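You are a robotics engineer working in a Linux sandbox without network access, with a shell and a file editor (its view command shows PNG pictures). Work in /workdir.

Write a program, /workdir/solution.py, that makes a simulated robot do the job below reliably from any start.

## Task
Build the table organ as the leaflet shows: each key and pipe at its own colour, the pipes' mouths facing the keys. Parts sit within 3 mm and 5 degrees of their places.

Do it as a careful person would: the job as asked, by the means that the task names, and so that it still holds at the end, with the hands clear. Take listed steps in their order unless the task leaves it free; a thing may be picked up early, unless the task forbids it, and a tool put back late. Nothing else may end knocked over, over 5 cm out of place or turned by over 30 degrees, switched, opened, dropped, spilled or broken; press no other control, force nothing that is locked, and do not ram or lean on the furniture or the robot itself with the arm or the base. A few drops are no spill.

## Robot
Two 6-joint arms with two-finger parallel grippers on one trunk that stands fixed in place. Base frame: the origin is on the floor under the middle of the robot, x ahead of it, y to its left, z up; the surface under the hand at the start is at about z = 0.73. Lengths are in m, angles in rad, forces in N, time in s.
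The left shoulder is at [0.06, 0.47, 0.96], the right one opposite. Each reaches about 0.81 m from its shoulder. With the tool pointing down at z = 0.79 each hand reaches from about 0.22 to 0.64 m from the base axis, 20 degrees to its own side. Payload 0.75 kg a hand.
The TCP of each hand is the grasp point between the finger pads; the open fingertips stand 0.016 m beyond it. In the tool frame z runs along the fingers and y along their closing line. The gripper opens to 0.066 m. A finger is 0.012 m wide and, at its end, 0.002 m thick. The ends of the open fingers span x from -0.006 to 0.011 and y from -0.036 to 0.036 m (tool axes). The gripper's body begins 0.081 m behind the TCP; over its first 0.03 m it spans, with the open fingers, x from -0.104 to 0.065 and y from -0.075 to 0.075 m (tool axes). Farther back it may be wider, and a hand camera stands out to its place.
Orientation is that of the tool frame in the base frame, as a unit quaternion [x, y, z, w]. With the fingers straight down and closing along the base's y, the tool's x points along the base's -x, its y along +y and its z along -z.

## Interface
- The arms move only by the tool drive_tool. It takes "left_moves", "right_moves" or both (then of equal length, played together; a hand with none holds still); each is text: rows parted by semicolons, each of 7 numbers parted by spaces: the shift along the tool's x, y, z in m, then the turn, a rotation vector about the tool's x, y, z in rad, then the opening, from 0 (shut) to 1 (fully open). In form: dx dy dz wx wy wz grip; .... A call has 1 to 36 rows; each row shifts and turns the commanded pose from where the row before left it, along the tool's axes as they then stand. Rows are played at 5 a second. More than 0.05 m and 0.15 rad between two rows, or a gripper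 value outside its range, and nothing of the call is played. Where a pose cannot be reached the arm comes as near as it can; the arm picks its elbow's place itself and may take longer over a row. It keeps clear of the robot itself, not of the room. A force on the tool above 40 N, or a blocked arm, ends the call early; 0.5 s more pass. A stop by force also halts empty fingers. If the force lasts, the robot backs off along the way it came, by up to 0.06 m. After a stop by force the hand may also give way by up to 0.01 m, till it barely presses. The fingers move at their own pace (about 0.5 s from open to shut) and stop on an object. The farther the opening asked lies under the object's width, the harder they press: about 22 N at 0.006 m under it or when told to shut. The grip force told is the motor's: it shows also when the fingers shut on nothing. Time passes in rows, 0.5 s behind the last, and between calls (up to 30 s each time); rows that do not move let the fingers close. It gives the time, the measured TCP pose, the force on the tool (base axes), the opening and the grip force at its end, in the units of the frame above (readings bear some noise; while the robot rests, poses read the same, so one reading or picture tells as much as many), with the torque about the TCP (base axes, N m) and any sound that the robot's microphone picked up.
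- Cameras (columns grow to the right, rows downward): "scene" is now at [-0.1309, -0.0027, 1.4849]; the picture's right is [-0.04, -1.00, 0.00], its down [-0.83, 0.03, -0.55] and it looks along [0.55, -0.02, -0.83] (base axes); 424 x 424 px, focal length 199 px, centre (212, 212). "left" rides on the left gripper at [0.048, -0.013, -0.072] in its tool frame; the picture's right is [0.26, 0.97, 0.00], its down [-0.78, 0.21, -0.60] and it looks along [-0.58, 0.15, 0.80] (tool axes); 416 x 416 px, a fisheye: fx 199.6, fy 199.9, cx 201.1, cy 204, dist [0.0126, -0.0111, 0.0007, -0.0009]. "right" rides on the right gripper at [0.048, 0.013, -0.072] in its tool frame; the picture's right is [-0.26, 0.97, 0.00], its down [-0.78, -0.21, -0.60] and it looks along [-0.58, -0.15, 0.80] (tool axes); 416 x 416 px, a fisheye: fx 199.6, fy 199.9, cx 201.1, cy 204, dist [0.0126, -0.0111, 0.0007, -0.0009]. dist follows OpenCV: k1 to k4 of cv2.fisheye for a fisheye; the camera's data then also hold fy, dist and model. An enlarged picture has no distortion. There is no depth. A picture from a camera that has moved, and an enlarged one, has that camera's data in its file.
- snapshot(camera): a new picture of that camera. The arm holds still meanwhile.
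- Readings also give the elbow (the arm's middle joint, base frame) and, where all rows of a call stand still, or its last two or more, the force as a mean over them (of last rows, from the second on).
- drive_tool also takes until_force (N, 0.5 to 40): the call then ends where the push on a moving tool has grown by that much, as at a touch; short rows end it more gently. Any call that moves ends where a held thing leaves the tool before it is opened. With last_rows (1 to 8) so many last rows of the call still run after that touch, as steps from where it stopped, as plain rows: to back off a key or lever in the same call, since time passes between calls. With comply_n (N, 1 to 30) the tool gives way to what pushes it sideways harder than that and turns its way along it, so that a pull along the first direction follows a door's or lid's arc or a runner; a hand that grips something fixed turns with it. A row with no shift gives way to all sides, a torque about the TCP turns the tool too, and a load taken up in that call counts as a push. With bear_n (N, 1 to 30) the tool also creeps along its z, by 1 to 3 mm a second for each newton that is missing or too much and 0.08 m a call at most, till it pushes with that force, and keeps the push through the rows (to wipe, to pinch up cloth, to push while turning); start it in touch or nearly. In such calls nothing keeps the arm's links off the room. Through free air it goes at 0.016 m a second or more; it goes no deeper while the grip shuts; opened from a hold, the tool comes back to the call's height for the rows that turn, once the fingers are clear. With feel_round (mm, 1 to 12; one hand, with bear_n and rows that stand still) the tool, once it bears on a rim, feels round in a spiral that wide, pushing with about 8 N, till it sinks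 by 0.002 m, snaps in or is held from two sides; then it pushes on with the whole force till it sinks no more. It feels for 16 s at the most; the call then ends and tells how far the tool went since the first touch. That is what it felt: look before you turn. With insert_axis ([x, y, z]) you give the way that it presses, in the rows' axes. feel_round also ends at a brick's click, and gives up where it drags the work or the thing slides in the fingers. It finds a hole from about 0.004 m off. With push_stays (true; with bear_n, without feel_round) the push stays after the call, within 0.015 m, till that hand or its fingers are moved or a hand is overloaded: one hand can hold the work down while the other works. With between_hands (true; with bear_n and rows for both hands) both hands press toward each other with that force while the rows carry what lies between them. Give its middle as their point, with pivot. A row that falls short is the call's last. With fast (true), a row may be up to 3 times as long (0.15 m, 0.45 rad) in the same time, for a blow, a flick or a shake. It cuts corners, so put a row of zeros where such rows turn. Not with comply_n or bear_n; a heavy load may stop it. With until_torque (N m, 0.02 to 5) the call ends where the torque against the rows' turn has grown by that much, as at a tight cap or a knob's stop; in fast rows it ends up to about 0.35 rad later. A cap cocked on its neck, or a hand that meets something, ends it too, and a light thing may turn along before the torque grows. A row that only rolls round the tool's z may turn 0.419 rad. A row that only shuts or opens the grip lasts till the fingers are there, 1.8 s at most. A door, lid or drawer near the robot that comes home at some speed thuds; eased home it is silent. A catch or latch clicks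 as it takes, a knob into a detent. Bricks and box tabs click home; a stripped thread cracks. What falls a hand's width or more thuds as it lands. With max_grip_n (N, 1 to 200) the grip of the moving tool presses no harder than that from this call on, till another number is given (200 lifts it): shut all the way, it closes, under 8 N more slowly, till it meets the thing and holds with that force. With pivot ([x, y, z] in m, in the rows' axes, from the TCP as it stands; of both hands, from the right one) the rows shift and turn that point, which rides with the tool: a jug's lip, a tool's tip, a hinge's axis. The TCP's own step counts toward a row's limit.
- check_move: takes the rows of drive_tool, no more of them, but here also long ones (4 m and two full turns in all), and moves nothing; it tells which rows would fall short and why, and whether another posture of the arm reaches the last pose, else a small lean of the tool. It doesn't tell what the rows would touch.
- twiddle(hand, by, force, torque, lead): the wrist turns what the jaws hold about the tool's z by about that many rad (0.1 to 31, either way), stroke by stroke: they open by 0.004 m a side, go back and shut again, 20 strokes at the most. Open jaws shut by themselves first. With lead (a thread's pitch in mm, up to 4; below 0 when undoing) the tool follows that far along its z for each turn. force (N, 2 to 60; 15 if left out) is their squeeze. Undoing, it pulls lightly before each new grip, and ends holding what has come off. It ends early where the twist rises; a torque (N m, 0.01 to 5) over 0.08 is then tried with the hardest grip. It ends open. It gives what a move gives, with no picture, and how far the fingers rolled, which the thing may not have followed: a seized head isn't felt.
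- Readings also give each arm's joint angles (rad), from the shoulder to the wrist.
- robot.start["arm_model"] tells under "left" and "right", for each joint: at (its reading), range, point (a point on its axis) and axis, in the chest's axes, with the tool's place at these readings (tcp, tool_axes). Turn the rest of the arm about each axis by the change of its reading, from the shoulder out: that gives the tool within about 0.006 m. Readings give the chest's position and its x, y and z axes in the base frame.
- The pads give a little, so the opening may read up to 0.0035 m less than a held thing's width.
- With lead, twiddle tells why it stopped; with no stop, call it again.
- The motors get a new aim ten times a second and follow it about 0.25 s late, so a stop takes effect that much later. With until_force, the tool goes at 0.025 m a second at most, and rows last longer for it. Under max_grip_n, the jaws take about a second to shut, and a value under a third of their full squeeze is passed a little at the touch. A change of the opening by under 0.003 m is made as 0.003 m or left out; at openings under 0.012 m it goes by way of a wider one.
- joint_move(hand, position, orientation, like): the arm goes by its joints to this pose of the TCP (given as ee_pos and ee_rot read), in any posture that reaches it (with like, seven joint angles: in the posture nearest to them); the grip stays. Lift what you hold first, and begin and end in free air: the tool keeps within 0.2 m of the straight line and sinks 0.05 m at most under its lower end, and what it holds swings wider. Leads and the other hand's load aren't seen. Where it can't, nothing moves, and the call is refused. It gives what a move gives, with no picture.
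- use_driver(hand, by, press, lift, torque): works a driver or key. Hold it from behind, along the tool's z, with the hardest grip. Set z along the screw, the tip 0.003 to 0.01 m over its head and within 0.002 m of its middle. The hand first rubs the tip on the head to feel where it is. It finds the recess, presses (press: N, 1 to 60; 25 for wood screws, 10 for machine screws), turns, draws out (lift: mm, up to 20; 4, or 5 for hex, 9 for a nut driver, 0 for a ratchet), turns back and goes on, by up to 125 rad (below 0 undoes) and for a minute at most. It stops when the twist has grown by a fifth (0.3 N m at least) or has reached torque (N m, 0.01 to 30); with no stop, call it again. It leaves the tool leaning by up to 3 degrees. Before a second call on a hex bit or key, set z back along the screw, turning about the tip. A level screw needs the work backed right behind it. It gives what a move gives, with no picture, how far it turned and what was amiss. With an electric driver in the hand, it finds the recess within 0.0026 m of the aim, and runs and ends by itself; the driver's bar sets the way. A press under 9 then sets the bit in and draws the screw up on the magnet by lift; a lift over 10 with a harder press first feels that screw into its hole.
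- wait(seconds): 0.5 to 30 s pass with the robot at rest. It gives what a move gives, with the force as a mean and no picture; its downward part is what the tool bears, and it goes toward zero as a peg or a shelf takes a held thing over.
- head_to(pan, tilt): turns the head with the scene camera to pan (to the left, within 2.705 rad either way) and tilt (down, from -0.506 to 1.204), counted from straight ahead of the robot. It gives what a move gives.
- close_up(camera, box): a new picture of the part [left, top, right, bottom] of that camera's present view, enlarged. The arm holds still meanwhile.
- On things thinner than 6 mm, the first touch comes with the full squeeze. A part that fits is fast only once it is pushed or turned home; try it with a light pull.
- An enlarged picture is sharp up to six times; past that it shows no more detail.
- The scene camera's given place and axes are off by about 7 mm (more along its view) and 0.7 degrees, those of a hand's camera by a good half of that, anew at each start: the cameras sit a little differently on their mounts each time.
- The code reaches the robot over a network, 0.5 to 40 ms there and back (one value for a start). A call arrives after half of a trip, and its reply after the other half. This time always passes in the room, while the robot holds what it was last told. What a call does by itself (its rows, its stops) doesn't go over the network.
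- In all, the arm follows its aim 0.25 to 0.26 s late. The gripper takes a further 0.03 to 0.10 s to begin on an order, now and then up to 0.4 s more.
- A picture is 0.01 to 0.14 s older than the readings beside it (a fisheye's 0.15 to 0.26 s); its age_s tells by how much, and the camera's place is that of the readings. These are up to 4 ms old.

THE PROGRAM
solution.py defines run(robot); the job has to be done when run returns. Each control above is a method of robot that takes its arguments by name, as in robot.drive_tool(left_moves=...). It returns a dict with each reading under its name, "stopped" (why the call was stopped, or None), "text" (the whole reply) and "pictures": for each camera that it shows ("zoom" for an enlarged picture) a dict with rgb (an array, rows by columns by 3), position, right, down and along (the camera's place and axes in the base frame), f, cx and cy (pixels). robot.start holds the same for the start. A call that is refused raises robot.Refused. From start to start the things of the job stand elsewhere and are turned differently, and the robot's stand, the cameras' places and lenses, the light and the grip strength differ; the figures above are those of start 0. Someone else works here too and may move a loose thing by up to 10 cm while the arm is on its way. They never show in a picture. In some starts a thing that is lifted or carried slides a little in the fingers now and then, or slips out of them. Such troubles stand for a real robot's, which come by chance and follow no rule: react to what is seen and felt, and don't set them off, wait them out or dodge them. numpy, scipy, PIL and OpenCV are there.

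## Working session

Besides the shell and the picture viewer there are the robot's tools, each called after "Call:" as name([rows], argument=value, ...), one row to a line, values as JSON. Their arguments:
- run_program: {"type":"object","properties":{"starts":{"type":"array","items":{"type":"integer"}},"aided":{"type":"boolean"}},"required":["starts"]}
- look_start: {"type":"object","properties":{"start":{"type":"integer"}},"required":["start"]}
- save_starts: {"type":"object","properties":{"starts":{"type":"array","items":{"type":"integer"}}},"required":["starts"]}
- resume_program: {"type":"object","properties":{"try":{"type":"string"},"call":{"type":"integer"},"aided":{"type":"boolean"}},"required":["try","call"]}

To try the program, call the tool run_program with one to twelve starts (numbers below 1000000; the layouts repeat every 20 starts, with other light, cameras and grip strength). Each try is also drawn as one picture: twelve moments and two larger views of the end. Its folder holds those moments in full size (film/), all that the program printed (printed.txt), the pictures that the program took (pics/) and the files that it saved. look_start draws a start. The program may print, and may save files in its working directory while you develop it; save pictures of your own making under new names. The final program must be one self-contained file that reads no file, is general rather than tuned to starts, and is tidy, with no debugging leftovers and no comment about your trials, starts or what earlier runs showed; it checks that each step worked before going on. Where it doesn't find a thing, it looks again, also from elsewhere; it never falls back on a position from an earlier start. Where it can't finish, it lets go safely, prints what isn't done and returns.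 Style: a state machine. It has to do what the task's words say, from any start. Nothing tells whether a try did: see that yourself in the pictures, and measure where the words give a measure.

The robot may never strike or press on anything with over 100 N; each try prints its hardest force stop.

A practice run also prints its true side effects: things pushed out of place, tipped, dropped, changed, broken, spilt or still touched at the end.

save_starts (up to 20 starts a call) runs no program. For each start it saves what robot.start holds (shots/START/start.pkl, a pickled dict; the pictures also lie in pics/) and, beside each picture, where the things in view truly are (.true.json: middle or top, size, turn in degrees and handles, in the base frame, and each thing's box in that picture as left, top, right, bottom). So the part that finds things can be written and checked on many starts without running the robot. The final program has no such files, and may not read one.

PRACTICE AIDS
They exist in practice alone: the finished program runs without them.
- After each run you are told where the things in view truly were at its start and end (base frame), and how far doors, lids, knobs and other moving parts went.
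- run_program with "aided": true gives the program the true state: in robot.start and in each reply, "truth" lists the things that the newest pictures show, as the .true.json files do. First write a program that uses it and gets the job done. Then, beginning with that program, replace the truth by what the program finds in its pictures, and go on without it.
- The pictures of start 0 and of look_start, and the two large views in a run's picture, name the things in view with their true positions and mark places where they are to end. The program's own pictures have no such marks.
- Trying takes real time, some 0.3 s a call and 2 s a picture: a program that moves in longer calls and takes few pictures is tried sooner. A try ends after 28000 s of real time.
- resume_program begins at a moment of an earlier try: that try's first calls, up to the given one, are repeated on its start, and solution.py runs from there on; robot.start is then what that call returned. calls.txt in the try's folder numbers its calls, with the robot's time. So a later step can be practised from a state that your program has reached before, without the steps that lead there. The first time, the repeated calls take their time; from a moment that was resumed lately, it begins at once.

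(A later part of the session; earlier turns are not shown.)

```bash
cd /workdir && wc -l parts/*.py && cat parts/70_skills.py
```

```text
    14 parts/00_head.py
   173 parts/10_geometry.py
   100 parts/15_build.py
   194 parts/20_parts.py
   237 parts/25_things.py
   297 parts/30_vision.py
   217 parts/40_arm.py
   365 parts/50_scene.py
   469 parts/60_planning.py
   369 parts/70_skills.py
   232 parts/80_job.py
  2667 total
# ---------------------------------------------------------------- skills

CALIBRATION_VIEWS = 4
ALIGNED = {"key": 0.8 * MM, "bridge": 0.6 * MM, "pipe": 0.9 * MM}
MOST_STEPS = 10
LAST_STAND_OFF = 0.016
ON_GRASP = 1.6 * MM
EMPTY_GRIP = 0.006
PAD_GIVE = 0.001
CAUGHT = {"key": 0.004, "bridge": 0.004, "pipe": 0.009}
NEARLY_IN = {"key": 0.0, "bridge": np.inf, "pipe": 0.016}
SEATED = {"key": spread((0.6, 0.6, 0.3), (0.2, 0.3, 1.2)), "bridge": spread((0.5, 0.5, 0.3), (0.2, 0.05, 0.15)),
          "pipe": spread(0.4, (0.7, 0.7, 4))}
STUCK = {"key": spread((3, 3, 6), (8, 3, 6)), "bridge": spread((3, 3, 6), (0.2, 1.5, 1)), "pipe": spread((2, 2, 12), (2, 2, 15))}
MOST_OFF, MOST_TURNED = 2 * MM, 3 * DEG
CLEAR_VIEW = 60


def in_place(part, D):
    """Whether a part at D in the chest's frame is in its place. D is None for a part that wasn't seen."""
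    if D is None:
        return False
    home, points = part.home_near(D), np.vstack([part.feet, part.surface.mean(0)])
    return np.linalg.norm(apply(D, points) - apply(home, points), axis=1).max() < MOST_OFF and apart(home, D)[1] < MOST_TURNED


def leaning(part, D):
    """Whether a part at D in the chest's frame is a pipe that stands in its holes, if not quite as it should."""
    distance, angle = apart(part.homes[0], D)
    return part.kind == "pipe" and distance < CAUGHT["pipe"] and angle < 8 * DEG


class Worker:
    """What the robot can do, each step checked by its cameras and readings."""

    def __init__(self, robot):
        self.robot = robot
        self.scene = Scene(robot)
        self.planner = Planner(self.scene)
        self.trying = None

    def shun(self):
        """Makes the grasp that was being tried less attractive, so that in time another one is chosen."""
        if self.trying:
            self.trying.cost += 2.5
        self.trying = None

    def lodged(self, arm, T):
        """Whether, with the tool at T, the feet of a held part are in their holes."""
        feet = apply(T @ inv(arm.grasp), np.linspace(*arm.part.feet, 9))
        return self.scene.solids(arm.part, *self.scene.arms).clearance(feet) < 0

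    def travel(self, arm, goal):
        if arm.part and self.lodged(arm, arm.T):
            raise Trouble(f"the {arm.part.name} hasn't come free")
        arm.follow(self.planner.route(arm, goal))

    def park(self, arm):
        goal = posture_for(arm.side, [pose(DOWN, np.array(PARKING) * (1, -SIDES[arm.side], 1))])[1][0]
        if np.abs(arm.q - goal).max() > 0.15:
            self.travel(arm, goal)

    def calibrate(self):
        """Finds the hand cameras' mounts, the joints' offsets and the head camera's error from views of the chest."""
        scene, chest, sights = self.scene, self.scene.chest, []
        _, before = scene.sight_chest()
        for arm in scene.arms:
            pictures = [self.robot.start["pictures"][arm.side]]
            for q in self.planner.calibration_postures(arm):
                if sum(sight[0] is arm for sight in sights) == CALIBRATION_VIEWS:
                    break
                self.travel(arm, q)
                view = scene.hand_view(arm)
                view.cov = spread(9, 2.8)
                pictures.append(view.picture)
                fit = scene.measure(view, chest, ON_TABLE, least=0.65)
                if fit:
                    sights.append((arm, arm.read, inv(view.T) @ fit.T, fit.cov))
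                    scene.fit_offsets(sights)
            scene.fit_mount(arm, pictures)
            self.park(arm)
        view, fit = scene.sight_chest()
        if apart(before.T, fit.T)[0] > 0.004 or any(sum(s[0] is arm for s in sights) < 2 for arm in scene.arms):
            raise Trouble("the chest has moved or wasn't seen well enough")
        scene.fit_offsets(sights, (view.read, inv(view.T) @ fit.T, fit.cov))

    def look_at(self, target, tilt, distance, swings=(0, -45, 45, -90, 90)):
        """A picture of a point from a hand's camera, or None if neither gets there."""
        for swing, arm in product(swings, self.scene.by_distance(target)):
            q = self.planner.viewpoint(arm, target, tilt, distance, swing=swing)
            if q is not None:
                self.park(self.scene.other(arm))
                self.travel(arm, q)
                return self.scene.hand_view(arm)
        return None

    def look_around(self):
        """Searches with the hands' cameras for what the head's hasn't found: the stand from several sides, then the table."""
        scene = self.scene
        looks = [(np.array([x, y, TABLE]), 15, 0.25) for y in (-0.4, -0.13, 0.13, 0.4) for x in (0.33, 0.56)]
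        if scene.stand.T is not None and any(p.T is None and p.kind == "pipe" for p in scene.parts):
            looks = [(apply(scene.stand.T, 0.12 * Z), 30, 0.22, [swing]) for swing in (0, -50, 50)] + looks
        for look in looks:
            view = scene.missing() and self.look_at(*look)
            if view:
                scene.search(view)

    def close_on(self, hold, part, cov, least=0.5):
        """From the stand-off, steers the fingers round a thing by sight and grips it. Gives the tool's pose on it."""
        arm, scene, grasp = hold.arm, self.scene, hold.grasp.T

        def sighted_goal():
            nonlocal grasp
            view = scene.hand_view(arm)
            grasp = inv(scene.identify(view, part, cov)) @ grasp
            fit = scene.measure(view, part, cov, least=least)
            if not fit:
                raise Gone(f"the {part.name} isn't where it was")
            scene.put(part, fit.T)
            if np.abs((inv(arm.T) @ part.T @ grasp)[:2, 3]).max() > 0.03 or apart(arm.T, part.T @ grasp)[1] > 15 * DEG:
                raise Trouble(f"the {part.name} has moved")
            return part.T @ grasp

        goal, part.handled = sighted_goal(), True
        way = arm.way_between(backed(goal, LAST_STAND_OFF), goal)
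        for distance, tolerance in ((LAST_STAND_OFF, (5 * MM, max(hold.gap / 2 - 2 * MM, ON_GRASP), np.inf)), (0.0, ON_GRASP)):
            for _ in range(3):
                arm.approach(backed(goal, distance), goal[:3, 2], way)
                goal = sighted_goal()
                if (np.abs(apply(inv(arm.T) @ backed(goal, distance), FINGERTIP) - FINGERTIP) < tolerance).all():
                    break
        tool = arm.T
        arm.grip(0)
        if part.unsure:
            scene.reconsider(part, part.width_support(grasp[:3, 1], arm.width + PAD_GIVE))
        if not -4 * MM < arm.width - hold.grasp.width < 3.5 * MM:
            arm.grip(hold.grasp.width + hold.gap)
            raise Trouble(f"the fingers missed the {part.name}")
        return inv(part.T) @ tool

    def take(self, hold, part, cov, least=0.5):
        hold.arm.grasp = self.close_on(hold, part, cov, least)
        hold.arm.part, hold.arm.planned = part, hold.grasp
        part.not_at.clear()

    def check_hold(self, arm, view=None):
        """Measures how the part sits in the hand."""
        scene, part, view = self.scene, arm.part, view or self.scene.hand_view(arm)
        if arm.width < EMPTY_GRIP:
            raise Trouble(f"the {part.name} has left the hand")
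        arm.grasp = between(arm.grasp, part.squared(arm.grasp), 0.5 if arm.planned.leans else 1)
        part.T, best = arm.T @ inv(arm.grasp), None
        scene.identify(view, part, carried(IN_HAND, inv(arm.grasp)), in_hand=True)
        for cov in (IN_HAND, SLIPPED):
            fit = scene.measure(view, part, carried(cov, inv(arm.grasp)), least=0.36, in_hand=True, fewest=12)
            best = fit if fit and (not best or fit.score > 1.15 * best.score) else best
            if best and best.share > 0.85:
                break
        if not best:
            raise Trouble(f"the {part.name} isn't in the hand as it should be")
        part.T, arm.grasp = best.T, inv(best.T) @ arm.T
        return best

    def reach_for(self, hold):
        arm, self.trying = hold.arm, hold.grasp
        self.park(self.scene.other(arm))
        self.travel(arm, hold.qs[1])
        arm.grip(hold.grasp.width + hold.gap)

    def pick(self, hold, part):
        arm = hold.arm
        self.reach_for(hold)
        try:
            self.take(hold, part, upright(ON_TABLE, part.T))
        except Gone:
            self.scene.rule_out(self.scene.hand_view(arm), part)
            raise
        arm.glide(raised(arm.T, lift_for(part)), pace=0.007)
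        if part.long:
            self.check_ends(arm)
        self.check_hold(arm)

    def check_ends(self, arm):
        """Which way up, and where along its length, a long part is held. Only the head's camera sees both its ends."""
        part = arm.part
        view = self.scene.head_view(apply(part.T, 1.6 * part.feet))
        self.scene.identify(view, part, HAND_ERROR)
        fit = self.scene.measure(view, part, HAND_ERROR)
        along = (inv(part.T) @ fit.T)[0, 3] if fit else 0
        if abs(along) > 0.012:
            arm.grasp = shift(-along) @ arm.grasp

    def let_go(self, hold):
        arm = hold.arm
        arm.part = None
        arm.grip(arm.width + hold.gap)
        arm.glide(backed(arm.T, hold.stand_off), pace=0.01)

    def pull_chest(self, start, end):
        """Slides the chest over the table."""
        arm, chest = start.arm, self.scene.chest
        self.reach_for(start)
        grasp = self.close_on(start, chest, ON_TABLE)
        arm.glide(end.T @ inv(start.T) @ arm.T, pace=0.004)
        self.scene.put(chest, levelled(arm.T @ inv(grasp), TABLE + CHEST_HEIGHT * MM))
        self.let_go(end)

    def hand_over(self, giving, taking):
        giver, taker, part, self.trying = giving.arm, taking.arm, giving.arm.part, taking.grasp
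        self.travel(giver, giving.qs[0])
        self.check_hold(giver)
        if apart(part.T, giving.T)[1] > 45 * DEG:
            raise Trouble(f"the {part.name} is held the wrong way round")
        taker.grip(taking.grasp.width + taking.gap)
        self.travel(taker, taker.solve(backed(part.T @ taking.grasp.T, taking.stand_off), taking.qs[1]))
        self.take(taking, part, spread(3, 2))
        self.let_go(giving)
        self.check_hold(taker)
        self.park(giver)

    def sight_over_chest(self, arm):
        """The held part's pose in the chest's frame, from the hand's camera and the head's."""
        scene, part, chest = self.scene, arm.part, self.scene.chest
        above, far = scene.sight_chest(apply(part.T, part.surface))
        scene.put(chest, levelled(far.T, TABLE + CHEST_HEIGHT * MM))
        scene.identify(above, part, HAND_ERROR)
        view = scene.hand_view(arm)
        held, near = self.check_hold(arm, view), scene.measure(view, chest, JUST_SEEN)
        D = inv(near.T if near else chest.T) @ held.T
        cov = held.cov + FIT_FLOOR + (carried(near.cov, D) if near else carried(HAND_ERROR, inv(view.T) @ held.T))
        unseen = np.linalg.inv(held.info + np.linalg.inv(carried(SLIPPED, inv(arm.grasp))))
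        second = scene.measure(above, part, 2 * cov + unseen + spread(0.7, 0.2), far.T @ D, in_hand=True)
        if second and second.surprise < 30:
            info = widened(second.info, carried(far.cov, D) + FIT_FLOOR)
            xi = np.linalg.solve(np.linalg.inv(cov) + info, info @ to_twist(inv(far.T @ D) @ second.T))
            D, part.T = D @ from_twist(xi), part.T @ from_twist(held.cov @ np.linalg.solve(cov, xi))
            arm.grasp = inv(part.T) @ arm.T
        return D

    def place(self, hold):
        """Lines the held part up over its place, sets it in and lets go."""
        arm, part, chest, self.trying = hold.arm, hold.arm.part, self.scene.chest, hold.arm.planned
        home = inv(chest.T) @ hold.T

        def tool_for(D, height):
            return part.T @ inv(D) @ raised(home, height) @ arm.grasp

        self.park(self.scene.other(arm))
        self.travel(arm, hold.qs[2])
        way = arm.way_between(raised(hold.T @ arm.grasp, part.depth + 0.005), hold.T @ arm.grasp)
        for step in range(MOST_STEPS):
            D = self.sight_over_chest(arm)
            if apart(home, D)[1] > 25 * DEG:
                raise Trouble(f"the {part.name} is held the wrong way round")
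            miss = apply(D, part.feet) - apply(home, part.feet)
            aligned = np.abs(miss[:, :2]).max() < ALIGNED[part.kind] * (1 + step / MOST_STEPS)
            if step and aligned and miss[:, 2].max() < part.depth + 0.008:
                break
            arm.approach(tool_for(D, part.depth + (0.005 if step else 0.009)), -Z, way)
        else:
            raise Trouble(f"the {part.name} can't be lined up")
        arm.glide(tool_for(D, -0.002), pace=0.003, way=way)
        for tries_left in (2, 1, 0):
            D = self.sight_over_chest(arm)
            height = (apply(D, part.feet) - apply(home, part.feet))[:, 2].max()
            if height < CAUGHT[part.kind]:
                break
            if not tries_left or height > NEARLY_IN[part.kind]:
                raise Trouble(f"the {part.name} doesn't go in")
            if part.kind == "bridge":
                arm.feel_in()
            else:
                for goal in (tool_for(D, height + 0.001), tool_for(D, -0.002)):
                    arm.glide(goal, pace=0.003)
        self.let_go(hold)
        part.T = chest.T @ D

    def straighten(self, hold, pipe):
        """Grips a pipe that leans in its holes, sets it upright and lets go."""
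        arm = hold.arm
        self.reach_for(hold)
        self.take(hold, pipe, ON_TABLE, least=0.33)
        for moves_left in range(3, -1, -1):
            D = self.sight_over_chest(arm)
            if not leaning(pipe, D):
                raise Trouble(f"the {pipe.name} has to be set in anew")
            if not moves_left or in_place(pipe, D) and tilt_of(D) < 0.5 * DEG:
                break
            arm.glide(pipe.T @ inv(D) @ raised(pipe.homes[0], -0.001) @ arm.grasp, pace=0.002)
        self.let_go(hold)
        pipe.T = self.scene.chest.T @ D

    def set_down(self, arm, keep_clear):
        """Puts the held part on a free spot of the table."""
        part = arm.part
        self.park(self.scene.other(arm))
        hold = self.planner.resting_place(arm, keep_clear)
        if not hold:
            self.let_down(arm)
            raise Trouble(f"there is no free spot for the {part.name}")
        self.travel(arm, hold.qs[2])
        arm.step(hold.qs[2], -Z)
        arm.glide(raised(hold.T, -0.002) @ arm.grasp, pace=0.005)
        self.let_go(hold)
        part.T = hold.T

    def let_down(self, arm):
        """Lowers the held part onto whatever is under it and lets go."""
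        obstacles, points, drop = self.scene.obstacles(arm, arm.part), arm.points(), 0.0
        while obstacles.clearance(apply(raised(arm.T, -drop), points)) > 0.003 and arm.nearby(raised(arm.T, -drop - 0.003), arm.q):
            drop += 0.003
        arm.glide(raised(arm.T, -drop), pace=0.005)
        arm.part = None
        self.withdraw(arm)

    def withdraw(self, arm):
        """Takes a hand clear of whatever it is near: straight up with a load, else straight back.

        A load that can't be drawn out of its holes is left standing in them.
        """
        if self.scene.obstacles(arm, arm.part).clearance(apply(arm.T, arm.points())) > 0.025:
            return
        if not arm.part:
            arm.grip(max(arm.opening, arm.width + RELEASE_GAPS[-1]))
        goals = [raised(arm.T, share * (arm.part.depth + 0.035)) if arm.part else backed(arm.T, share * 0.04) for share in (1, 0.6, 0.3)]
        goals = [goal for goal in goals if arm.nearby(goal, arm.q) and not (arm.part and self.lodged(arm, goal))]
        if goals:
            arm.glide(goals[0], pace=0.005)
        elif arm.part and self.lodged(arm, arm.T):
            arm.part = None
            self.withdraw(arm)

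    def near_view(self, part):
        """A picture of a part's front from a hand's camera."""
        for arm in self.scene.arms:
            self.park(arm)
        lookout = self.planner.lookout(part)
        if not lookout:
            raise Trouble(f"no hand's camera gets to the {part.name}")
        self.travel(*lookout)
        return self.scene.hand_view(lookout[0])

    def examine(self, part):
        """Looks at an unsure part from near by, for as long as that leaves fewer ways in which it may lie."""
        ways = np.inf
        while part.unsure and len(part.likely_poses()) < ways:
            ways = len(part.likely_poses())
            self.scene.identify(self.near_view(part), part, upright(ON_TABLE, part.T))

    def find_on_chest(self, view, part):
        """How clearly a view shows a part in its place or stuck near it, and its pose in the chest's frame or None."""
        scene = self.scene
        base = scene.measure(view, scene.chest, ON_TABLE)
        if not base:
            return 0, None
        scene.identify(view, part, ON_TABLE)
        home = part.home_near(inv(scene.chest.T) @ part.T)
        if apart(scene.chest.T @ home, part.T)[1] > 45 * DEG:
            return np.inf, inv(scene.chest.T) @ part.T
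        seated, stuck = (scene.measure(view, part, cov[part.kind] + carried(base.cov, home), base.T @ home, 0.6, in_hand=True)
                         for cov in (SEATED, STUCK))
        fit = seated if seated and (not stuck or stuck.score < 1.25 * seated.score) else stuck
        return (fit.score, inv(base.T) @ fit.T) if fit else (0, None)

    def confirm(self, part, clarity, D):
        """A part's pose on the chest as the head's camera found it or, where that leaves doubt, as a clearer view does."""
        if part.unsure or clarity < CLEAR_VIEW and not in_place(part, D):
            clarity, D = max((clarity, D), self.find_on_chest(self.near_view(part), part), key=lambda sighting: sighting[0])
        return D
```

View /workdir/tmp/show.png

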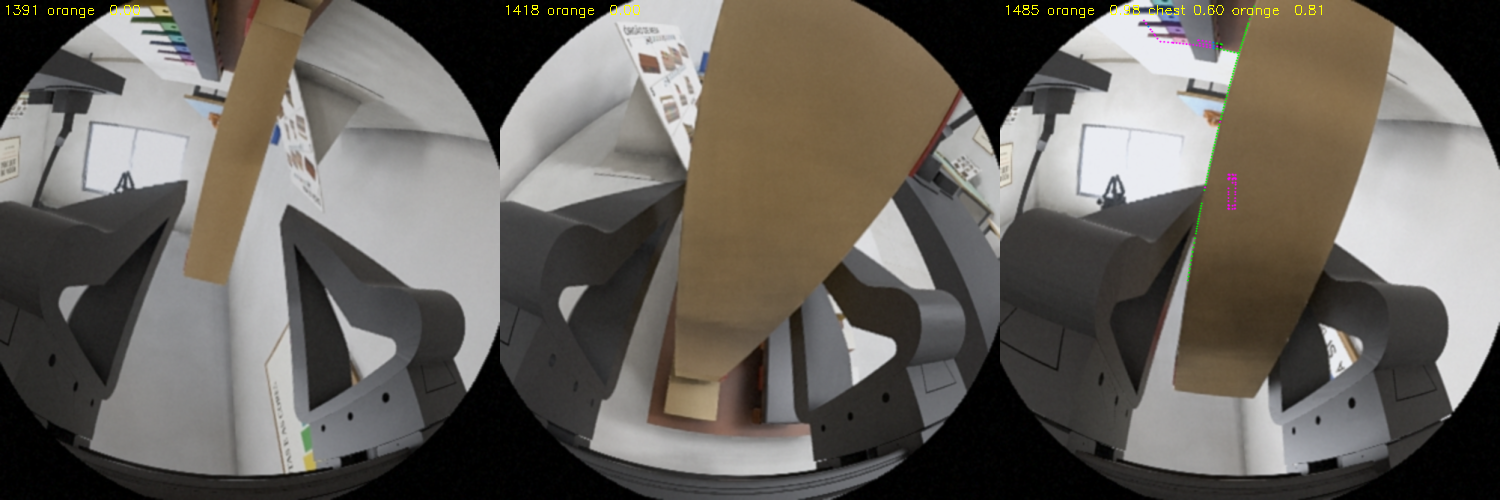

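```bash
cd /workdir && cat parts/60_planning.py
```

```text
# ---------------------------------------------------------------- planning

STAND_OFFS = (0.05, 0.08)
HOVER = 0.022
PICK_GAPS = (0.016, 0.011, 0.007)
RELEASE_GAPS = (0.014, 0.009, 0.005)
SWAP_GAP = 0.014
SWAP_COST = 1.1
BODIES_APART = 0.15
DETOUR_COST = 3.0
NO_WAY = (np.inf, None, [])
KEEP_BONUS = 0.5
UPWARD_EXITS = [(0, 0, 0.05), (-0.04, 0, 0.17)]
SIDEWAYS_EXITS = [(0.08, 0, 0.03), (-0.08, 0, 0.03), (0, 0.08, 0.03), (0, -0.08, 0.03)]
LEAST_OUTREACH = 0.09
PARKING = (0.25, 0.62, 1.12)
BEARABLE, EASY = 2.2, 1.25
PULLS = np.arange(0.02, 0.25, 0.02)
PULL_SPARE = 0.03
WALL_GAP = 0.007
MOST_DROP = 0.008
STRADDLE_COST = 2.0
CHEST_GYRATION = 0.15


def strain(q):
    """How awkward a posture is: a stretched elbow, a straight wrist, a joint near its limit."""
    tight = np.maximum(0, np.maximum(q - HIGHEST, LOWEST - q) + 0.2)
    return 5 * max(0, 0.95 - q[2]) ** 2 + 12 * max(0, 0.55 - abs(q[4])) ** 2 + 8 * (tight ** 2).sum()


def posture_for(side, poses, slack=0.0):
    """The least strained joint angles for a row of nearby poses, with their strain; or None."""
    best = None
    rows = [postures(side, poses[0])]
    if not any(allowed(q, slack * RESERVE) for q in rows[0]):
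        return None
    rows += [postures(side, T) for T in poses[1:]]
    for qs in zip(*rows):
        if all(allowed(q, slack * RESERVE) and abs(q[4]) > 0.25 - 0.1 * slack and np.abs(q - qs[0]).max() < 0.8 + slack / 2
               and outreach(q) > LEAST_OUTREACH for q in qs):
            cost = max(strain(q) for q in qs)
            if best is None or cost < best[0]:
                best = cost, qs
    return best


def backed(T, distance):
    return T @ shift(z=-distance)


class Hold:
    """An arm's grasp of a part that is at the pose T. Postures: at the part, backed off from it, and raised with it."""

    def __init__(self, arm, grasp, T, qs=(), gap=SWAP_GAP, stand_off=STAND_OFFS[0], cost=0.0):
        self.arm, self.grasp, self.T, self.qs = arm, grasp, T, qs
        self.gap, self.stand_off, self.cost = gap, stand_off, cost


def holds(arms, grasps, T, obstacles, gaps, lift, slack=0.0):
    """The ways in which the arms can hold a part at T, come and go, and raise it by lift. slack is the share of the margins given up."""
    found, keep = [], 1 - slack
    for grasp in grasps:
        tool = T @ grasp.T
        able = [arm for arm in arms if any(allowed(q, slack * RESERVE) for q in postures(arm.side, tool))]
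        fingers = finger_points(grasp.width + gaps[0])
        stand_off = able and next((d for d in STAND_OFFS if obstacles.clearance(apply(backed(tool, d), fingers), 0.01) > 0.007 * keep), 0)
        if not stand_off:
            continue
        leeways = [obstacles.clearance(apply(tool, finger_track(grasp.width + gap, stand_off)), min(gap / 2, 0.005)) for gap in gaps]
        widest = int(np.argmax(leeways))
        for arm in able if leeways[widest] > (0.4 - 2 * slack) * MM else ():
            best = posture_for(arm.side, [tool, backed(tool, stand_off), raised(tool, lift)], slack)
            room = best and min(arm_room(arm.side, q, HAND_POINTS, obstacles, 0.025) for q in best[1])
            if best and room > 0.006 * keep:
                tightness = (1 - room / 0.025) ** 2 + 2 * (1 - leeways[widest] / 0.005) ** 2 + 0.1 * widest + 10 * (stand_off - STAND_OFFS[0])
                found.append(Hold(arm, grasp, T, best[1], gaps[widest], stand_off, best[0] + tightness + grasp.cost / 2))
    return sorted(found, key=lambda h: h.cost)


def careful(found, pipes):
    """Holds, the best first. A pipe that the fingers brush stays leaning, so it costs much to come near one."""
    for hold in found:
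        fingers = np.vstack([finger_points(hold.grasp.width + gap) for gap in (0, hold.gap)])
        hold.cost += 16 * (1 - max(0, pipes.clearance(apply(hold.T @ hold.grasp.T, fingers), 0.0075)) / 0.0075) ** 2
    return sorted(found, key=lambda h: h.cost)


def hooks(hold, part, others):
    """Whether a part or the fingers on it, as they are lifted, catch on something that reaches over them."""
    points = apply(hold.T, np.vstack([part.surface, apply(hold.grasp.T, finger_points(hold.grasp.width))]))
    return any(others.clearance(points + height * Z, 0.001) < 0 for height in np.arange(0.01, lift_for(part), 0.006))


def column(points):
    """Some points, with the room just over them and that under them on the table."""
    return np.vstack([points, points + 0.025 * Z, points * (1, 1, 0) + (TABLE + 0.01) * Z])


def room_between(given, taken):
    """The clearance of two hands on one part, also as each of them comes or goes."""
    relative = inv(given.T) @ taken.T
    closed = HAND_BODY.grown(0.012) + finger_boxes(given.width + SWAP_GAP)
    points = np.vstack([finger_points(taken.width + SWAP_GAP), HAND_POINTS])
    return min(closed.clearance(apply(T, points), 0.03) for T in (relative, backed(relative, 0.03), shift(z=0.03) @ relative))


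def can_meet(given, taken):
    return np.linalg.norm(given.body - taken.body) > BODIES_APART and room_between(given, taken) > 0.014


def built(parts, chest_T):
    """The solids of parts in their places."""
    return sum((part.shape.boxes.moved(chest_T @ part.homes[0]) for part in parts), Boxes())


def lift_for(part):
    return 0.055 if part.kind == "pipe" else 0.045


def trailed(T, handle, step):
    """The pose of the chest at T after a point of it has been drawn by step over the table."""
    for _ in range(8):
        lever = T[:3, :3] @ handle
        turn = np.cross(lever, step / 8)[2] / (lever @ lever + CHEST_GYRATION ** 2)
        T = shift(*step / 8) @ T @ flat(*handle, turn) @ shift(*-handle)
    return T


class Planner:
    """Chooses grasps, hand-overs and paths."""

    def __init__(self, scene):
        self.scene = scene
        self.rng = np.random.default_rng(1)
        self.lenses = {side: View(scene.robot.start["pictures"][side], scene.white[side]) for side in SIDES}

    def still(self, *but):
        return self.scene.obstacles(*self.scene.arms, *but)

    def pipes(self, *but):
        return sum((p.boxes() for p in self.scene.parts if p.kind == "pipe" and p not in but), Boxes())

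    def picks(self, part, *but, T=None, slack=0.0):
        T = part.T if T is None else T
        grasps = part.grasps + (part.spare if tilt_of(T) > 30 * DEG else [])
        found = holds(self.scene.arms, grasps, T, self.still(part, *but), PICK_GAPS, lift_for(part), slack)
        others = sum((p.boxes() for p in self.scene.loose()[1:-1] if p not in (part, *but)), Boxes())
        return careful([hold for hold in found if slack or not hooks(hold, part, others)], self.pipes(part, *but))

    def touches(self, pipe):
        """The ways to hold a pipe where it leans and to set it upright, with no need to lift it."""
        home = self.scene.chest.T @ pipe.homes[0]
        found = [hold for hold in holds(self.scene.arms, pipe.grasps, pipe.T, self.still(pipe), PICK_GAPS, 0.0, slack=0.5)
                 if posture_for(hold.arm.side, [T @ hold.grasp.T for T in (pipe.T, home)], slack=0.5)]
        return careful(found, self.pipes(pipe))

    def lying_in(self, room, *but):
        """The loose parts that reach into some boxes."""
        return [p for p in self.scene.loose()[1:-1] if p not in but and p.T is not None and room.clearance(apply(p.T, p.surface)) < 0.015]

    def places(self, part, arms, grasps, slack=0.0, more_pipes=Boxes()):
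        obstacles = self.still(part) + more_pipes
        found = [hold for home in part.homes for hold in
                 holds(arms, grasps, self.scene.chest.T @ home, obstacles, RELEASE_GAPS, part.depth + HOVER, slack)]
        for hold in found:
            hold.cost += np.log1p((self.blur(part, hold) / MM) ** 2)
        return careful(found, self.pipes(part) + more_pipes)

    def first_pipe(self, pipes):
        """Which of some pipes to set in first: the first of the order that is easiest as a whole."""
        scene = self.scene

        @cache
        def effort(pipe, before):
            near = scene.by_distance(pipe.T[:3, 3])[0]
            places = self.places(pipe, scene.arms, pipe.square, more_pipes=built(before, scene.chest.T))
            neighbours = sum(apart(p.homes[0], pipe.homes[0])[0] < 0.04 for p in scene.parts if p in before or p.seat is not None)
            return min((hold.cost + SWAP_COST * (hold.arm is not near) for hold in places), default=100) + 1.5 * (neighbours > 1)

        return min(permutations(pipes), key=lambda order: sum(effort(p, frozenset(order[:k])) ** 2 for k, p in enumerate(order)))[0]

    def blur(self, part, hold):
        """How badly the hand's camera can tell where the held part's feet are on the chest."""
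        side, chest = hold.arm.side, self.scene.chest
        tool = inv(CAMERA_MOUNTS[side])
        held = tool @ inv(hold.grasp.T)
        base = held @ inv(raised(hold.T, part.depth)) @ chest.T
        fingers = finger_boxes(hold.grasp.width).moved(tool)
        cov = 0
        for shape, T, prior, cover in ((part.shape, held, carried(IN_HAND, inv(hold.grasp.T)), fingers),
                                       (self.scene.shape_of(chest), base, carried(HAND_ERROR, base), fingers + part.shape.boxes.moved(held))):
            line = Outline(self.lenses[side], shape, T, cover, spacing=9.0)
            J = edge_jacobian(self.lenses[side], line, T) * np.sqrt(line.weight * (line.inner != line.outer))[:, None]
            cov += carried(np.linalg.inv(J.T @ J + np.linalg.inv(prior)), inv(T) @ held)
        return max(np.sqrt(np.trace(carried(cov, shift(*foot))[:2, :2])) for foot in part.feet)

    def swap(self, part, giver, given, taker, taken):
        """Where two arms can hold a part at once with these grasps: the giver's and the taker's Hold, or None."""
        if not can_meet(given, taken):
            return None
        middle = (given.T[:3, 3] + taken.T[:3, 3]) / 2
        inward = [np.array([0.3, 0.8 * SIDES[arm.side], -0.5]) for arm in (giver, taker)]
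        facing = Rotation.align_vectors(inward + [X], [given.T[:3, 2], taken.T[:3, 2], given.T[:3, 0]], (1, 1, 0.01))[0]
        obstacles, found = self.still(part), []
        for _ in range(60):
            R = (Rotation.from_rotvec(self.rng.normal(0, (0.3, 0.7, 0.3))) * facing).as_matrix()
            T = pose(R, self.rng.uniform((0.32, -0.12, 0.93), (0.45, 0.12, 1.12)) - R @ middle)
            both = [posture_for(arm.side, [T @ g.T, backed(T @ g.T, 0.06)]) for arm, g in ((giver, given), (taker, taken))]
            if None not in both:
                found.append((both[0][0] + both[1][0] + 3 * (apply(T, middle)[2] - 0.93), T, both[0][1], both[1][1]))
        for cost, T, mine, theirs in sorted(found, key=lambda f: f[0])[:12]:
            limbs = arm_boxes(giver.side, mine[0], given.width).only(slice(-2, None)) + HAND_BODY.grown(-0.005).moved(T @ given.T)
            if (obstacles.clearance(apply(T, part.surface)) > 0.035
                    and all(arm_room(giver.side, q, HAND_POINTS, obstacles, 0.04) > 0.035 for q in mine)
                    and all(arm_room(taker.side, q, HAND_POINTS, obstacles + limbs, 0.04) > 0.035 for q in theirs)):
                cost += 1 - room_between(given, taken) / 0.03 + taken.cost / 2
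                return Hold(giver, given, T, mine, cost=cost / 2), Hold(taker, taken, T, theirs)
        return None

    def swap_toward(self, part, starts, ends):
        """The cheapest way from a start to an end on the other arm: its cost, the start and the hand-over; or None."""
        pairs = [(a.cost + b.cost, a, b) for a in starts for b in ends if a.arm is not b.arm]
        best = None
        for cost, a, b in sorted(pairs, key=lambda pair: pair[0]):
            if best and cost + SWAP_COST > best[0] - 0.5:
                break
            meeting = self.swap(part, a.arm, a.grasp, b.arm, b.grasp)
            if meeting and (best is None or cost + SWAP_COST + meeting[0].cost < best[0]):
                best = cost + SWAP_COST + meeting[0].cost, a, meeting
        return best

    def round_trip(self, part, start, ends):
        """Like swap_toward, by way of the other hand, for the ends on the same arm as the start."""
        arm, helper = start.arm, self.scene.other(start.arm)
        ends, grasps = [end for end in ends if end.arm is arm][:12], part.square + (part.spare if part.kind == "pipe" else [])
        vias = [Hold(helper, grasp, part.T, cost=grasp.cost / 4) for grasp in grasps if not grasp.leans and can_meet(start.grasp, grasp)]
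        for _ in range(4):
            back = self.swap_toward(part, vias, ends)
            if not back:
                break
            meeting = self.swap(part, arm, start.grasp, helper, back[1].grasp)
            if meeting:
                return start.cost + back[0] + meeting[0].cost + SWAP_COST, start, meeting
            vias.remove(back[1])
        return None

    def cheapest(self, part, starts, ends, best):
        """The cost, the start and the first hand-over of a way to one of the ends that beats the best one so far; else that one."""
        if ends and best[0] > starts[0].cost + ends[0].cost + SWAP_COST:
            best = min(best, self.swap_toward(part, starts, ends) or NO_WAY, key=lambda way: way[0])
        if ends and best[0] > starts[0].cost + ends[0].cost + 2 * SWAP_COST + 1:
            best = min(best, self.round_trip(part, starts[0], ends) or NO_WAY, key=lambda way: way[0])
        return best

    def best_start(self, part, picks, places):
        """The square pick from which a part gets to one of the places most easily, or None."""
        square = [pick for pick in picks if not pick.grasp.leans]
        direct = [(a.cost + b.cost, a, [b]) for a in square for b in places if a.arm is b.arm and a.grasp is b.grasp]
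        return self.cheapest(part, square, places, min(direct + [NO_WAY], key=lambda way: way[0]))[1] if square else None

    def first_hold(self, part, picks):
        """How to pick a part up. If no good grasp leads to its place, it is taken as it comes, to be laid down anew."""
        places = self.places(part, self.scene.arms, part.square)
        if not places:
            raise Trouble(f"no hand can reach the place of the {part.name}")
        easiest = next((pick for pick in picks if not pick.grasp.leans), None)
        if not easiest or easiest.cost > picks[0].cost + 2 * SWAP_COST:
            return picks[0]
        start = self.best_start(part, picks, places)
        return start if start and start.cost < easiest.cost + DETOUR_COST else easiest

    def next_holds(self, arm):
        """For a held part: its Hold at its place, or the two Holds of a hand-over (perhaps the first of two), or none."""
        part = arm.part
        now = Hold(arm, Grasp(arm.grasp, arm.width, arm.planned.cost), part.T)
        direct = [(hold.cost - KEEP_BONUS, now, [hold]) for hold in self.places(part, [arm], [now.grasp], slack=0.5)]
        best = (direct + [NO_WAY])[0]
        return (best if best[0] < SWAP_COST else self.cheapest(part, [now], self.places(part, self.scene.arms, part.square), best))[2]

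    def free_spots(self, arm, part, grasp, keep_clear):
        """Holds that set a part down between level fingers, as near to a way of resting and to the table as the grasp allows."""
        obstacles, fingers = self.still(part) + keep_clear, apply(grasp.T, finger_points(grasp.width + PICK_GAPS[0]))
        others, eye = obstacles.only(slice(1, None)), inv(self.scene.head.T)
        cover, line = self.scene.solids(part, *self.scene.arms).moved(eye), part.squared(grasp.T)[:3, 1]
        ways = [(part.falls, lean) for lean in (0, 25, 50)] if part.kind == "pipe" else [(part.rests, 0), (part.falls, 0)]
        for rests, lean in ways:
            found = []
            for _ in range(8000):
                if len(found) == 40:
                    break
                yaw, spin = self.rng.uniform(-np.pi, np.pi, 2)
                R = Rz(yaw) @ Rx(lean * DEG) @ Rz(spin) @ rests[self.rng.integers(len(rests))].T[:3, :3]
                low, high = part.extent(pose(R))
                lowest = np.clip((fingers @ R[2]).min() - 0.002, low[2] - MOST_DROP, low[2])
                T = pose(R, (*self.rng.uniform(*self.scene.table - (low[:2], high[:2])), TABLE - lowest))
                points = apply(T, part.surface)
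                if abs(R[2] @ line) < 0.3 and others.clearance(points) > 0.015 and cover.hide(apply(eye, points)).mean() < 0.1:
                    found += holds([arm], [grasp], T, obstacles, PICK_GAPS[:1], lift_for(part))
            for hold in found:
                room = others.clearance(column(apply(hold.T, part.surface)))
                hold.cost += 1.5 - 30 * room + STRADDLE_COST * (room < 0.005)
            if found:
                return sorted(found, key=lambda h: h.cost + apart(h.T, part.T)[0])
        return []

    def resting_place(self, arm, keep_clear):
        """A Hold that sets the held part down, if possible where it leaves room for others and can be taken on; or None."""
        part = arm.part
        spots = self.free_spots(arm, part, Grasp(arm.grasp, arm.width), keep_clear)
        if not spots:
            return None
        for other in self.lying_in(keep_clear):
            wanted = [apply(spot.T, other.surface) for pick in self.picks(other, part)[:2]
                      for spot in self.free_spots(pick.arm, other, pick.grasp.square, keep_clear)]
            left = [sum(part.shape.boxes.moved(spot.T).clearance(points) > 0.02 for points in wanted) for spot in spots]
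            spots = [spot for spot, count in zip(spots, left) if count >= max(left) / 2]
        places = self.places(part, self.scene.arms, part.square)
        hopeful = (spot for spot in spots[:20] if places and self.best_start(part, self.picks(part, T=spot.T), places))
        return next(hopeful, spots[0])

    def aside_hold(self, part, keep_clear):
        """How to pick a part up so that it can be set down elsewhere."""
        picks = self.picks(part)
        options = [(pick.cost + spot.cost + 10 * tilt_of(spot.T), pick)
                   for arm in self.scene.arms for pick in [p for p in picks if p.arm is arm][:3]
                   for spot in self.free_spots(arm, part, pick.grasp.square, keep_clear)[:1]]
        if not options:
            raise Trouble(f"the {part.name} can't be moved out of the way")
        return min(options, key=lambda option: option[0])[1]

    def within_reach(self, chest_T, effort):
        """Whether, with the chest at chest_T, no part still to come costs more than effort. Worked out by taking the organ apart."""
        scene, rest = self.scene, list(self.scene.parts)
        fixed = self.still(scene.chest, *rest) + scene.chest.shape.boxes.moved(chest_T)

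        def easy(part):
            others = [p for p in rest if p is not part]
            around = fixed + built(others, chest_T) + self.pipes(*rest)
            pipes = built([p for p in others if p.kind == "pipe"], chest_T)
            return any(hold.cost < effort for home in part.homes for grasp in part.square for hold in
                       careful(holds(scene.arms, [grasp], chest_T @ home, around, RELEASE_GAPS, part.depth + HOVER), pipes))

        while rest:
            last = next((p for p in rest[::-1] if p.step == rest[-1].step and (p.seat is not None or easy(p))), None)
            if not last:
                return False
            rest.remove(last)
        return True

    def wall_holds(self, arms, grasps, T):
        sunk = self.scene.chest.shape.boxes.moved(raised(T, -0.012))
        return holds(arms, grasps, T, self.still(*self.scene.loose()[:-1]) + sunk, (WALL_GAP,), 0.0)

    def pulls(self, distance, starts):
        """The best ways to draw the chest nearer by a distance and a little more: the cost, both Holds and its pose at that distance."""
        chest, options = self.scene.chest, []
        fixed, rim = self.still(chest, *self.scene.parts), chest.surface[np.abs(chest.surface[:, 2] + 0.02) < 0.015]
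        for start, swing in product(starts, (0, -20, 20)):
            handle, line = apply(start.grasp.T, FINGERTIP), Rz(swing * DEG) @ -X
            goal = trailed(chest.T, handle, (distance + PULL_SPARE) * line)
            points = apply(goal, rim)
            if points[:, 0].min() > DECK_SHADOW and fixed.clearance(points) > 0.012:
                options += [(start.cost + end.cost + abs(swing) / 40, start, end, trailed(chest.T, handle, distance * line))
                            for end in self.wall_holds([start.arm], [start.grasp], goal) if np.abs(end.qs[0] - start.qs[0]).max() < 1.3]
        return sorted(options, key=lambda option: option[0])[:12]

    def pull(self):
        """The chest's Holds at both ends of a pull, or None if none is needed.

        It is the shortest pull that makes all places bearable, else the one that brings them nearest.
        If they are bearable already, it is a short pull that makes them easy.
        """
        chest, nearest = self.scene.chest, []
        if self.within_reach(chest.T, EASY):
            return None
        bearable, starts = self.within_reach(chest.T, BEARABLE), self.wall_holds(self.scene.arms, wall_grasps(), chest.T)
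        for distance in PULLS[:3] if bearable else PULLS:
            for cost, start, end, T in self.pulls(distance, starts):
                if self.within_reach(T, EASY if bearable else BEARABLE):
                    return start, end
                nearest.append((apply(T, chest.surface)[:, 0].max() + 0.02 * cost + 0.1 * distance, start, end))
        return min(nearest, key=lambda way: way[0])[1:] if nearest and not bearable else None

    def route(self, arm, goal, widening=0.12):
        """Joint angles by which an arm and its load get to goal with a berth that widens away from both ends."""
        obstacles, points, start = self.scene.obstacles(arm, arm.part), arm.points(), arm.q
        ends = [(q, arm_room(arm.side, q, points, obstacles, 0.04)) for q in (start, goal)]
        least_outreach = min(LEAST_OUTREACH, outreach(start)) - 0.01
        lever = np.linalg.norm(points + HAND * Z, axis=1).max()
        sweep = np.array([0.4 + lever, 0.4 + lever, FOREARM + lever, lever, lever, np.linalg.norm(points[:, :2], axis=1).max()])

        def length(path):
            return (np.abs(np.diff(path, axis=0)) @ sweep).sum()

        def spare(q):
            needed = min(0.03, *(min(room, 0.6 * room) + widening * length([q, end]) - 1e-4 for end, room in ends))
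            return min(arm_room(arm.side, q, points, obstacles, 0.055) - needed, outreach(q) - least_outreach)

        def free(a, b):
            if any(spare(a + t * (b - a)) < 0 for t in (1, 0.5, 0.25, 0.75)):
                return False
            t = 0.0
            while t < 1 and (room := spare(a + t * (b - a))) >= 0:
                t += (room + 0.008) / (length([a, b]) + 1e-6)
            return t >= 1

        def exits(q):
            T, chest = tool_at(arm.side, q), self.scene.chest.T
            steps = UPWARD_EXITS + [Rz(0 if chest is None else yaw_of(chest)) @ step for step in SIDEWAYS_EXITS]
            poses = [backed(T, 0.07), raised(backed(T, 0.05), 0.08)] + [shift(*step) @ T for step in steps]
            vias = [v for P in poses for v in postures(arm.side, P) if allowed(v, RESERVE / 2) and np.abs(v - q).max() < 1.2]
            return [[]] + [[v] for v in vias if abs(v[4]) > STRAIGHT_WRIST and free(q, v)]

        if ends[1][1] < -0.004:
            raise Trouble(f"something is where the {arm.side} arm is to go")
        if free(start, goal):
            return [goal]
        outs, ins = [[start] + e for e in exits(start)], [e + [goal] for e in exits(goal)]
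        for a, b in sorted(((a, b) for a in outs for b in ins), key=lambda p: length(p[0] + p[1])):
            if free(a[-1], b[0]):
                return a[1:] + b
        for attempt in range(150):
            via = start + self.rng.uniform(0.1, 0.9, 6) * (goal - start) + self.rng.normal(0, 0.15 + attempt / 200, 6)
            via = partway(start, np.clip(via - (0, 0.3, 0, 0, 0, 0), LOWEST + (0, 0, 0.5, 0, 0, 0), HIGHEST), 1)
            a = next((a for a in outs[::-1] if free(a[-1], via)), None)
            b = a and next((b for b in ins[::-1] if free(via, b[0])), None)
            if b:
                return a[1:] + [via] + b
        if widening > 0.01:
            return self.route(arm, goal, widening / 4)
        raise Trouble(f"the {arm.side} arm finds no free way")

    def viewpoint(self, arm, target, tilt, distance, roll=0, swing=0):
        """A free posture from which a hand's camera sees a point beside the fingers, or None."""
        heading = np.arctan2(*(target - shoulder_of(arm.side))[1::-1]) + swing * DEG
        obstacles = self.scene.obstacles(arm)
        for more_tilt, farther in ((0, 0), (12, 0), (0, 0.05), (12, 0.05), (24, 0.05), (12, 0.11), (24, 0.11), (36, 0.11)):
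            R = Rz(heading) @ Ry(-(tilt + more_tilt) * DEG) @ DOWN @ Rz(roll * DEG)
            eye = target - (distance + farther) * R @ (-0.3, 0, 0.95)
            best = posture_for(arm.side, [pose(R, eye - R @ arm.mount[:3, 3])])
            if best and arm_room(arm.side, best[1][0], arm.points(), obstacles, 0.05) > 0.045:
                return best[1][0]
        return None

    def lookout(self, part):
        """The arm and the posture from which a hand's camera best faces a part's front, wherever that may be; or None."""
        solids, options = self.scene.solids(part, *self.scene.arms), []
        for arm, tilt, swing in product(self.scene.arms, (-55, 10, 35, 55), (0, -45, 45, -90, 90)):
            q = self.viewpoint(arm, apply(part.T, part.surface.mean(0)), tilt, 0.2, swing=swing)
            if q is not None:
                eye = inv(tool_at(arm.side, q) @ arm.mount)
                facing = max(part.front.facing(eye @ T, solids.moved(eye)).mean() for T in part.likely_poses())
                options.append((min(facing, 0.7) - 0.1 * strain(q), arm, q))
        return max(options, key=lambda option: option[0])[1:] if options else None

    def calibration_postures(self, arm):
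        """Postures from which a hand's camera sees much of the chest, each unlike the ones before it."""
        chest, view, found = self.scene.chest, copy(self.lenses[arm.side]), []
        for x, tilt, roll, swing in product((-0.09, 0, 0.09), (10, 35), (0, 75, 150, -80), (-30, 0, 30)):
            q = self.viewpoint(arm, apply(chest.T, x * X), tilt, 0.19, roll, swing)
            if q is not None:
                view.T = tool_at(arm.side, q) @ arm.mount
                found.append((q, self.scene.showing(view, chest) * np.exp(-2 * strain(q))))
        chosen = []
        while found and len(chosen) < 8:
            novelty = [min((np.linalg.norm((q - c) * (2, 2, 2, 1, 1.5, 0.35)) for c in chosen), default=1) for q, _ in found]
            chosen.append(found.pop(np.argmax(np.multiply(novelty, [worth for _, worth in found])))[0])
        return chosen
```

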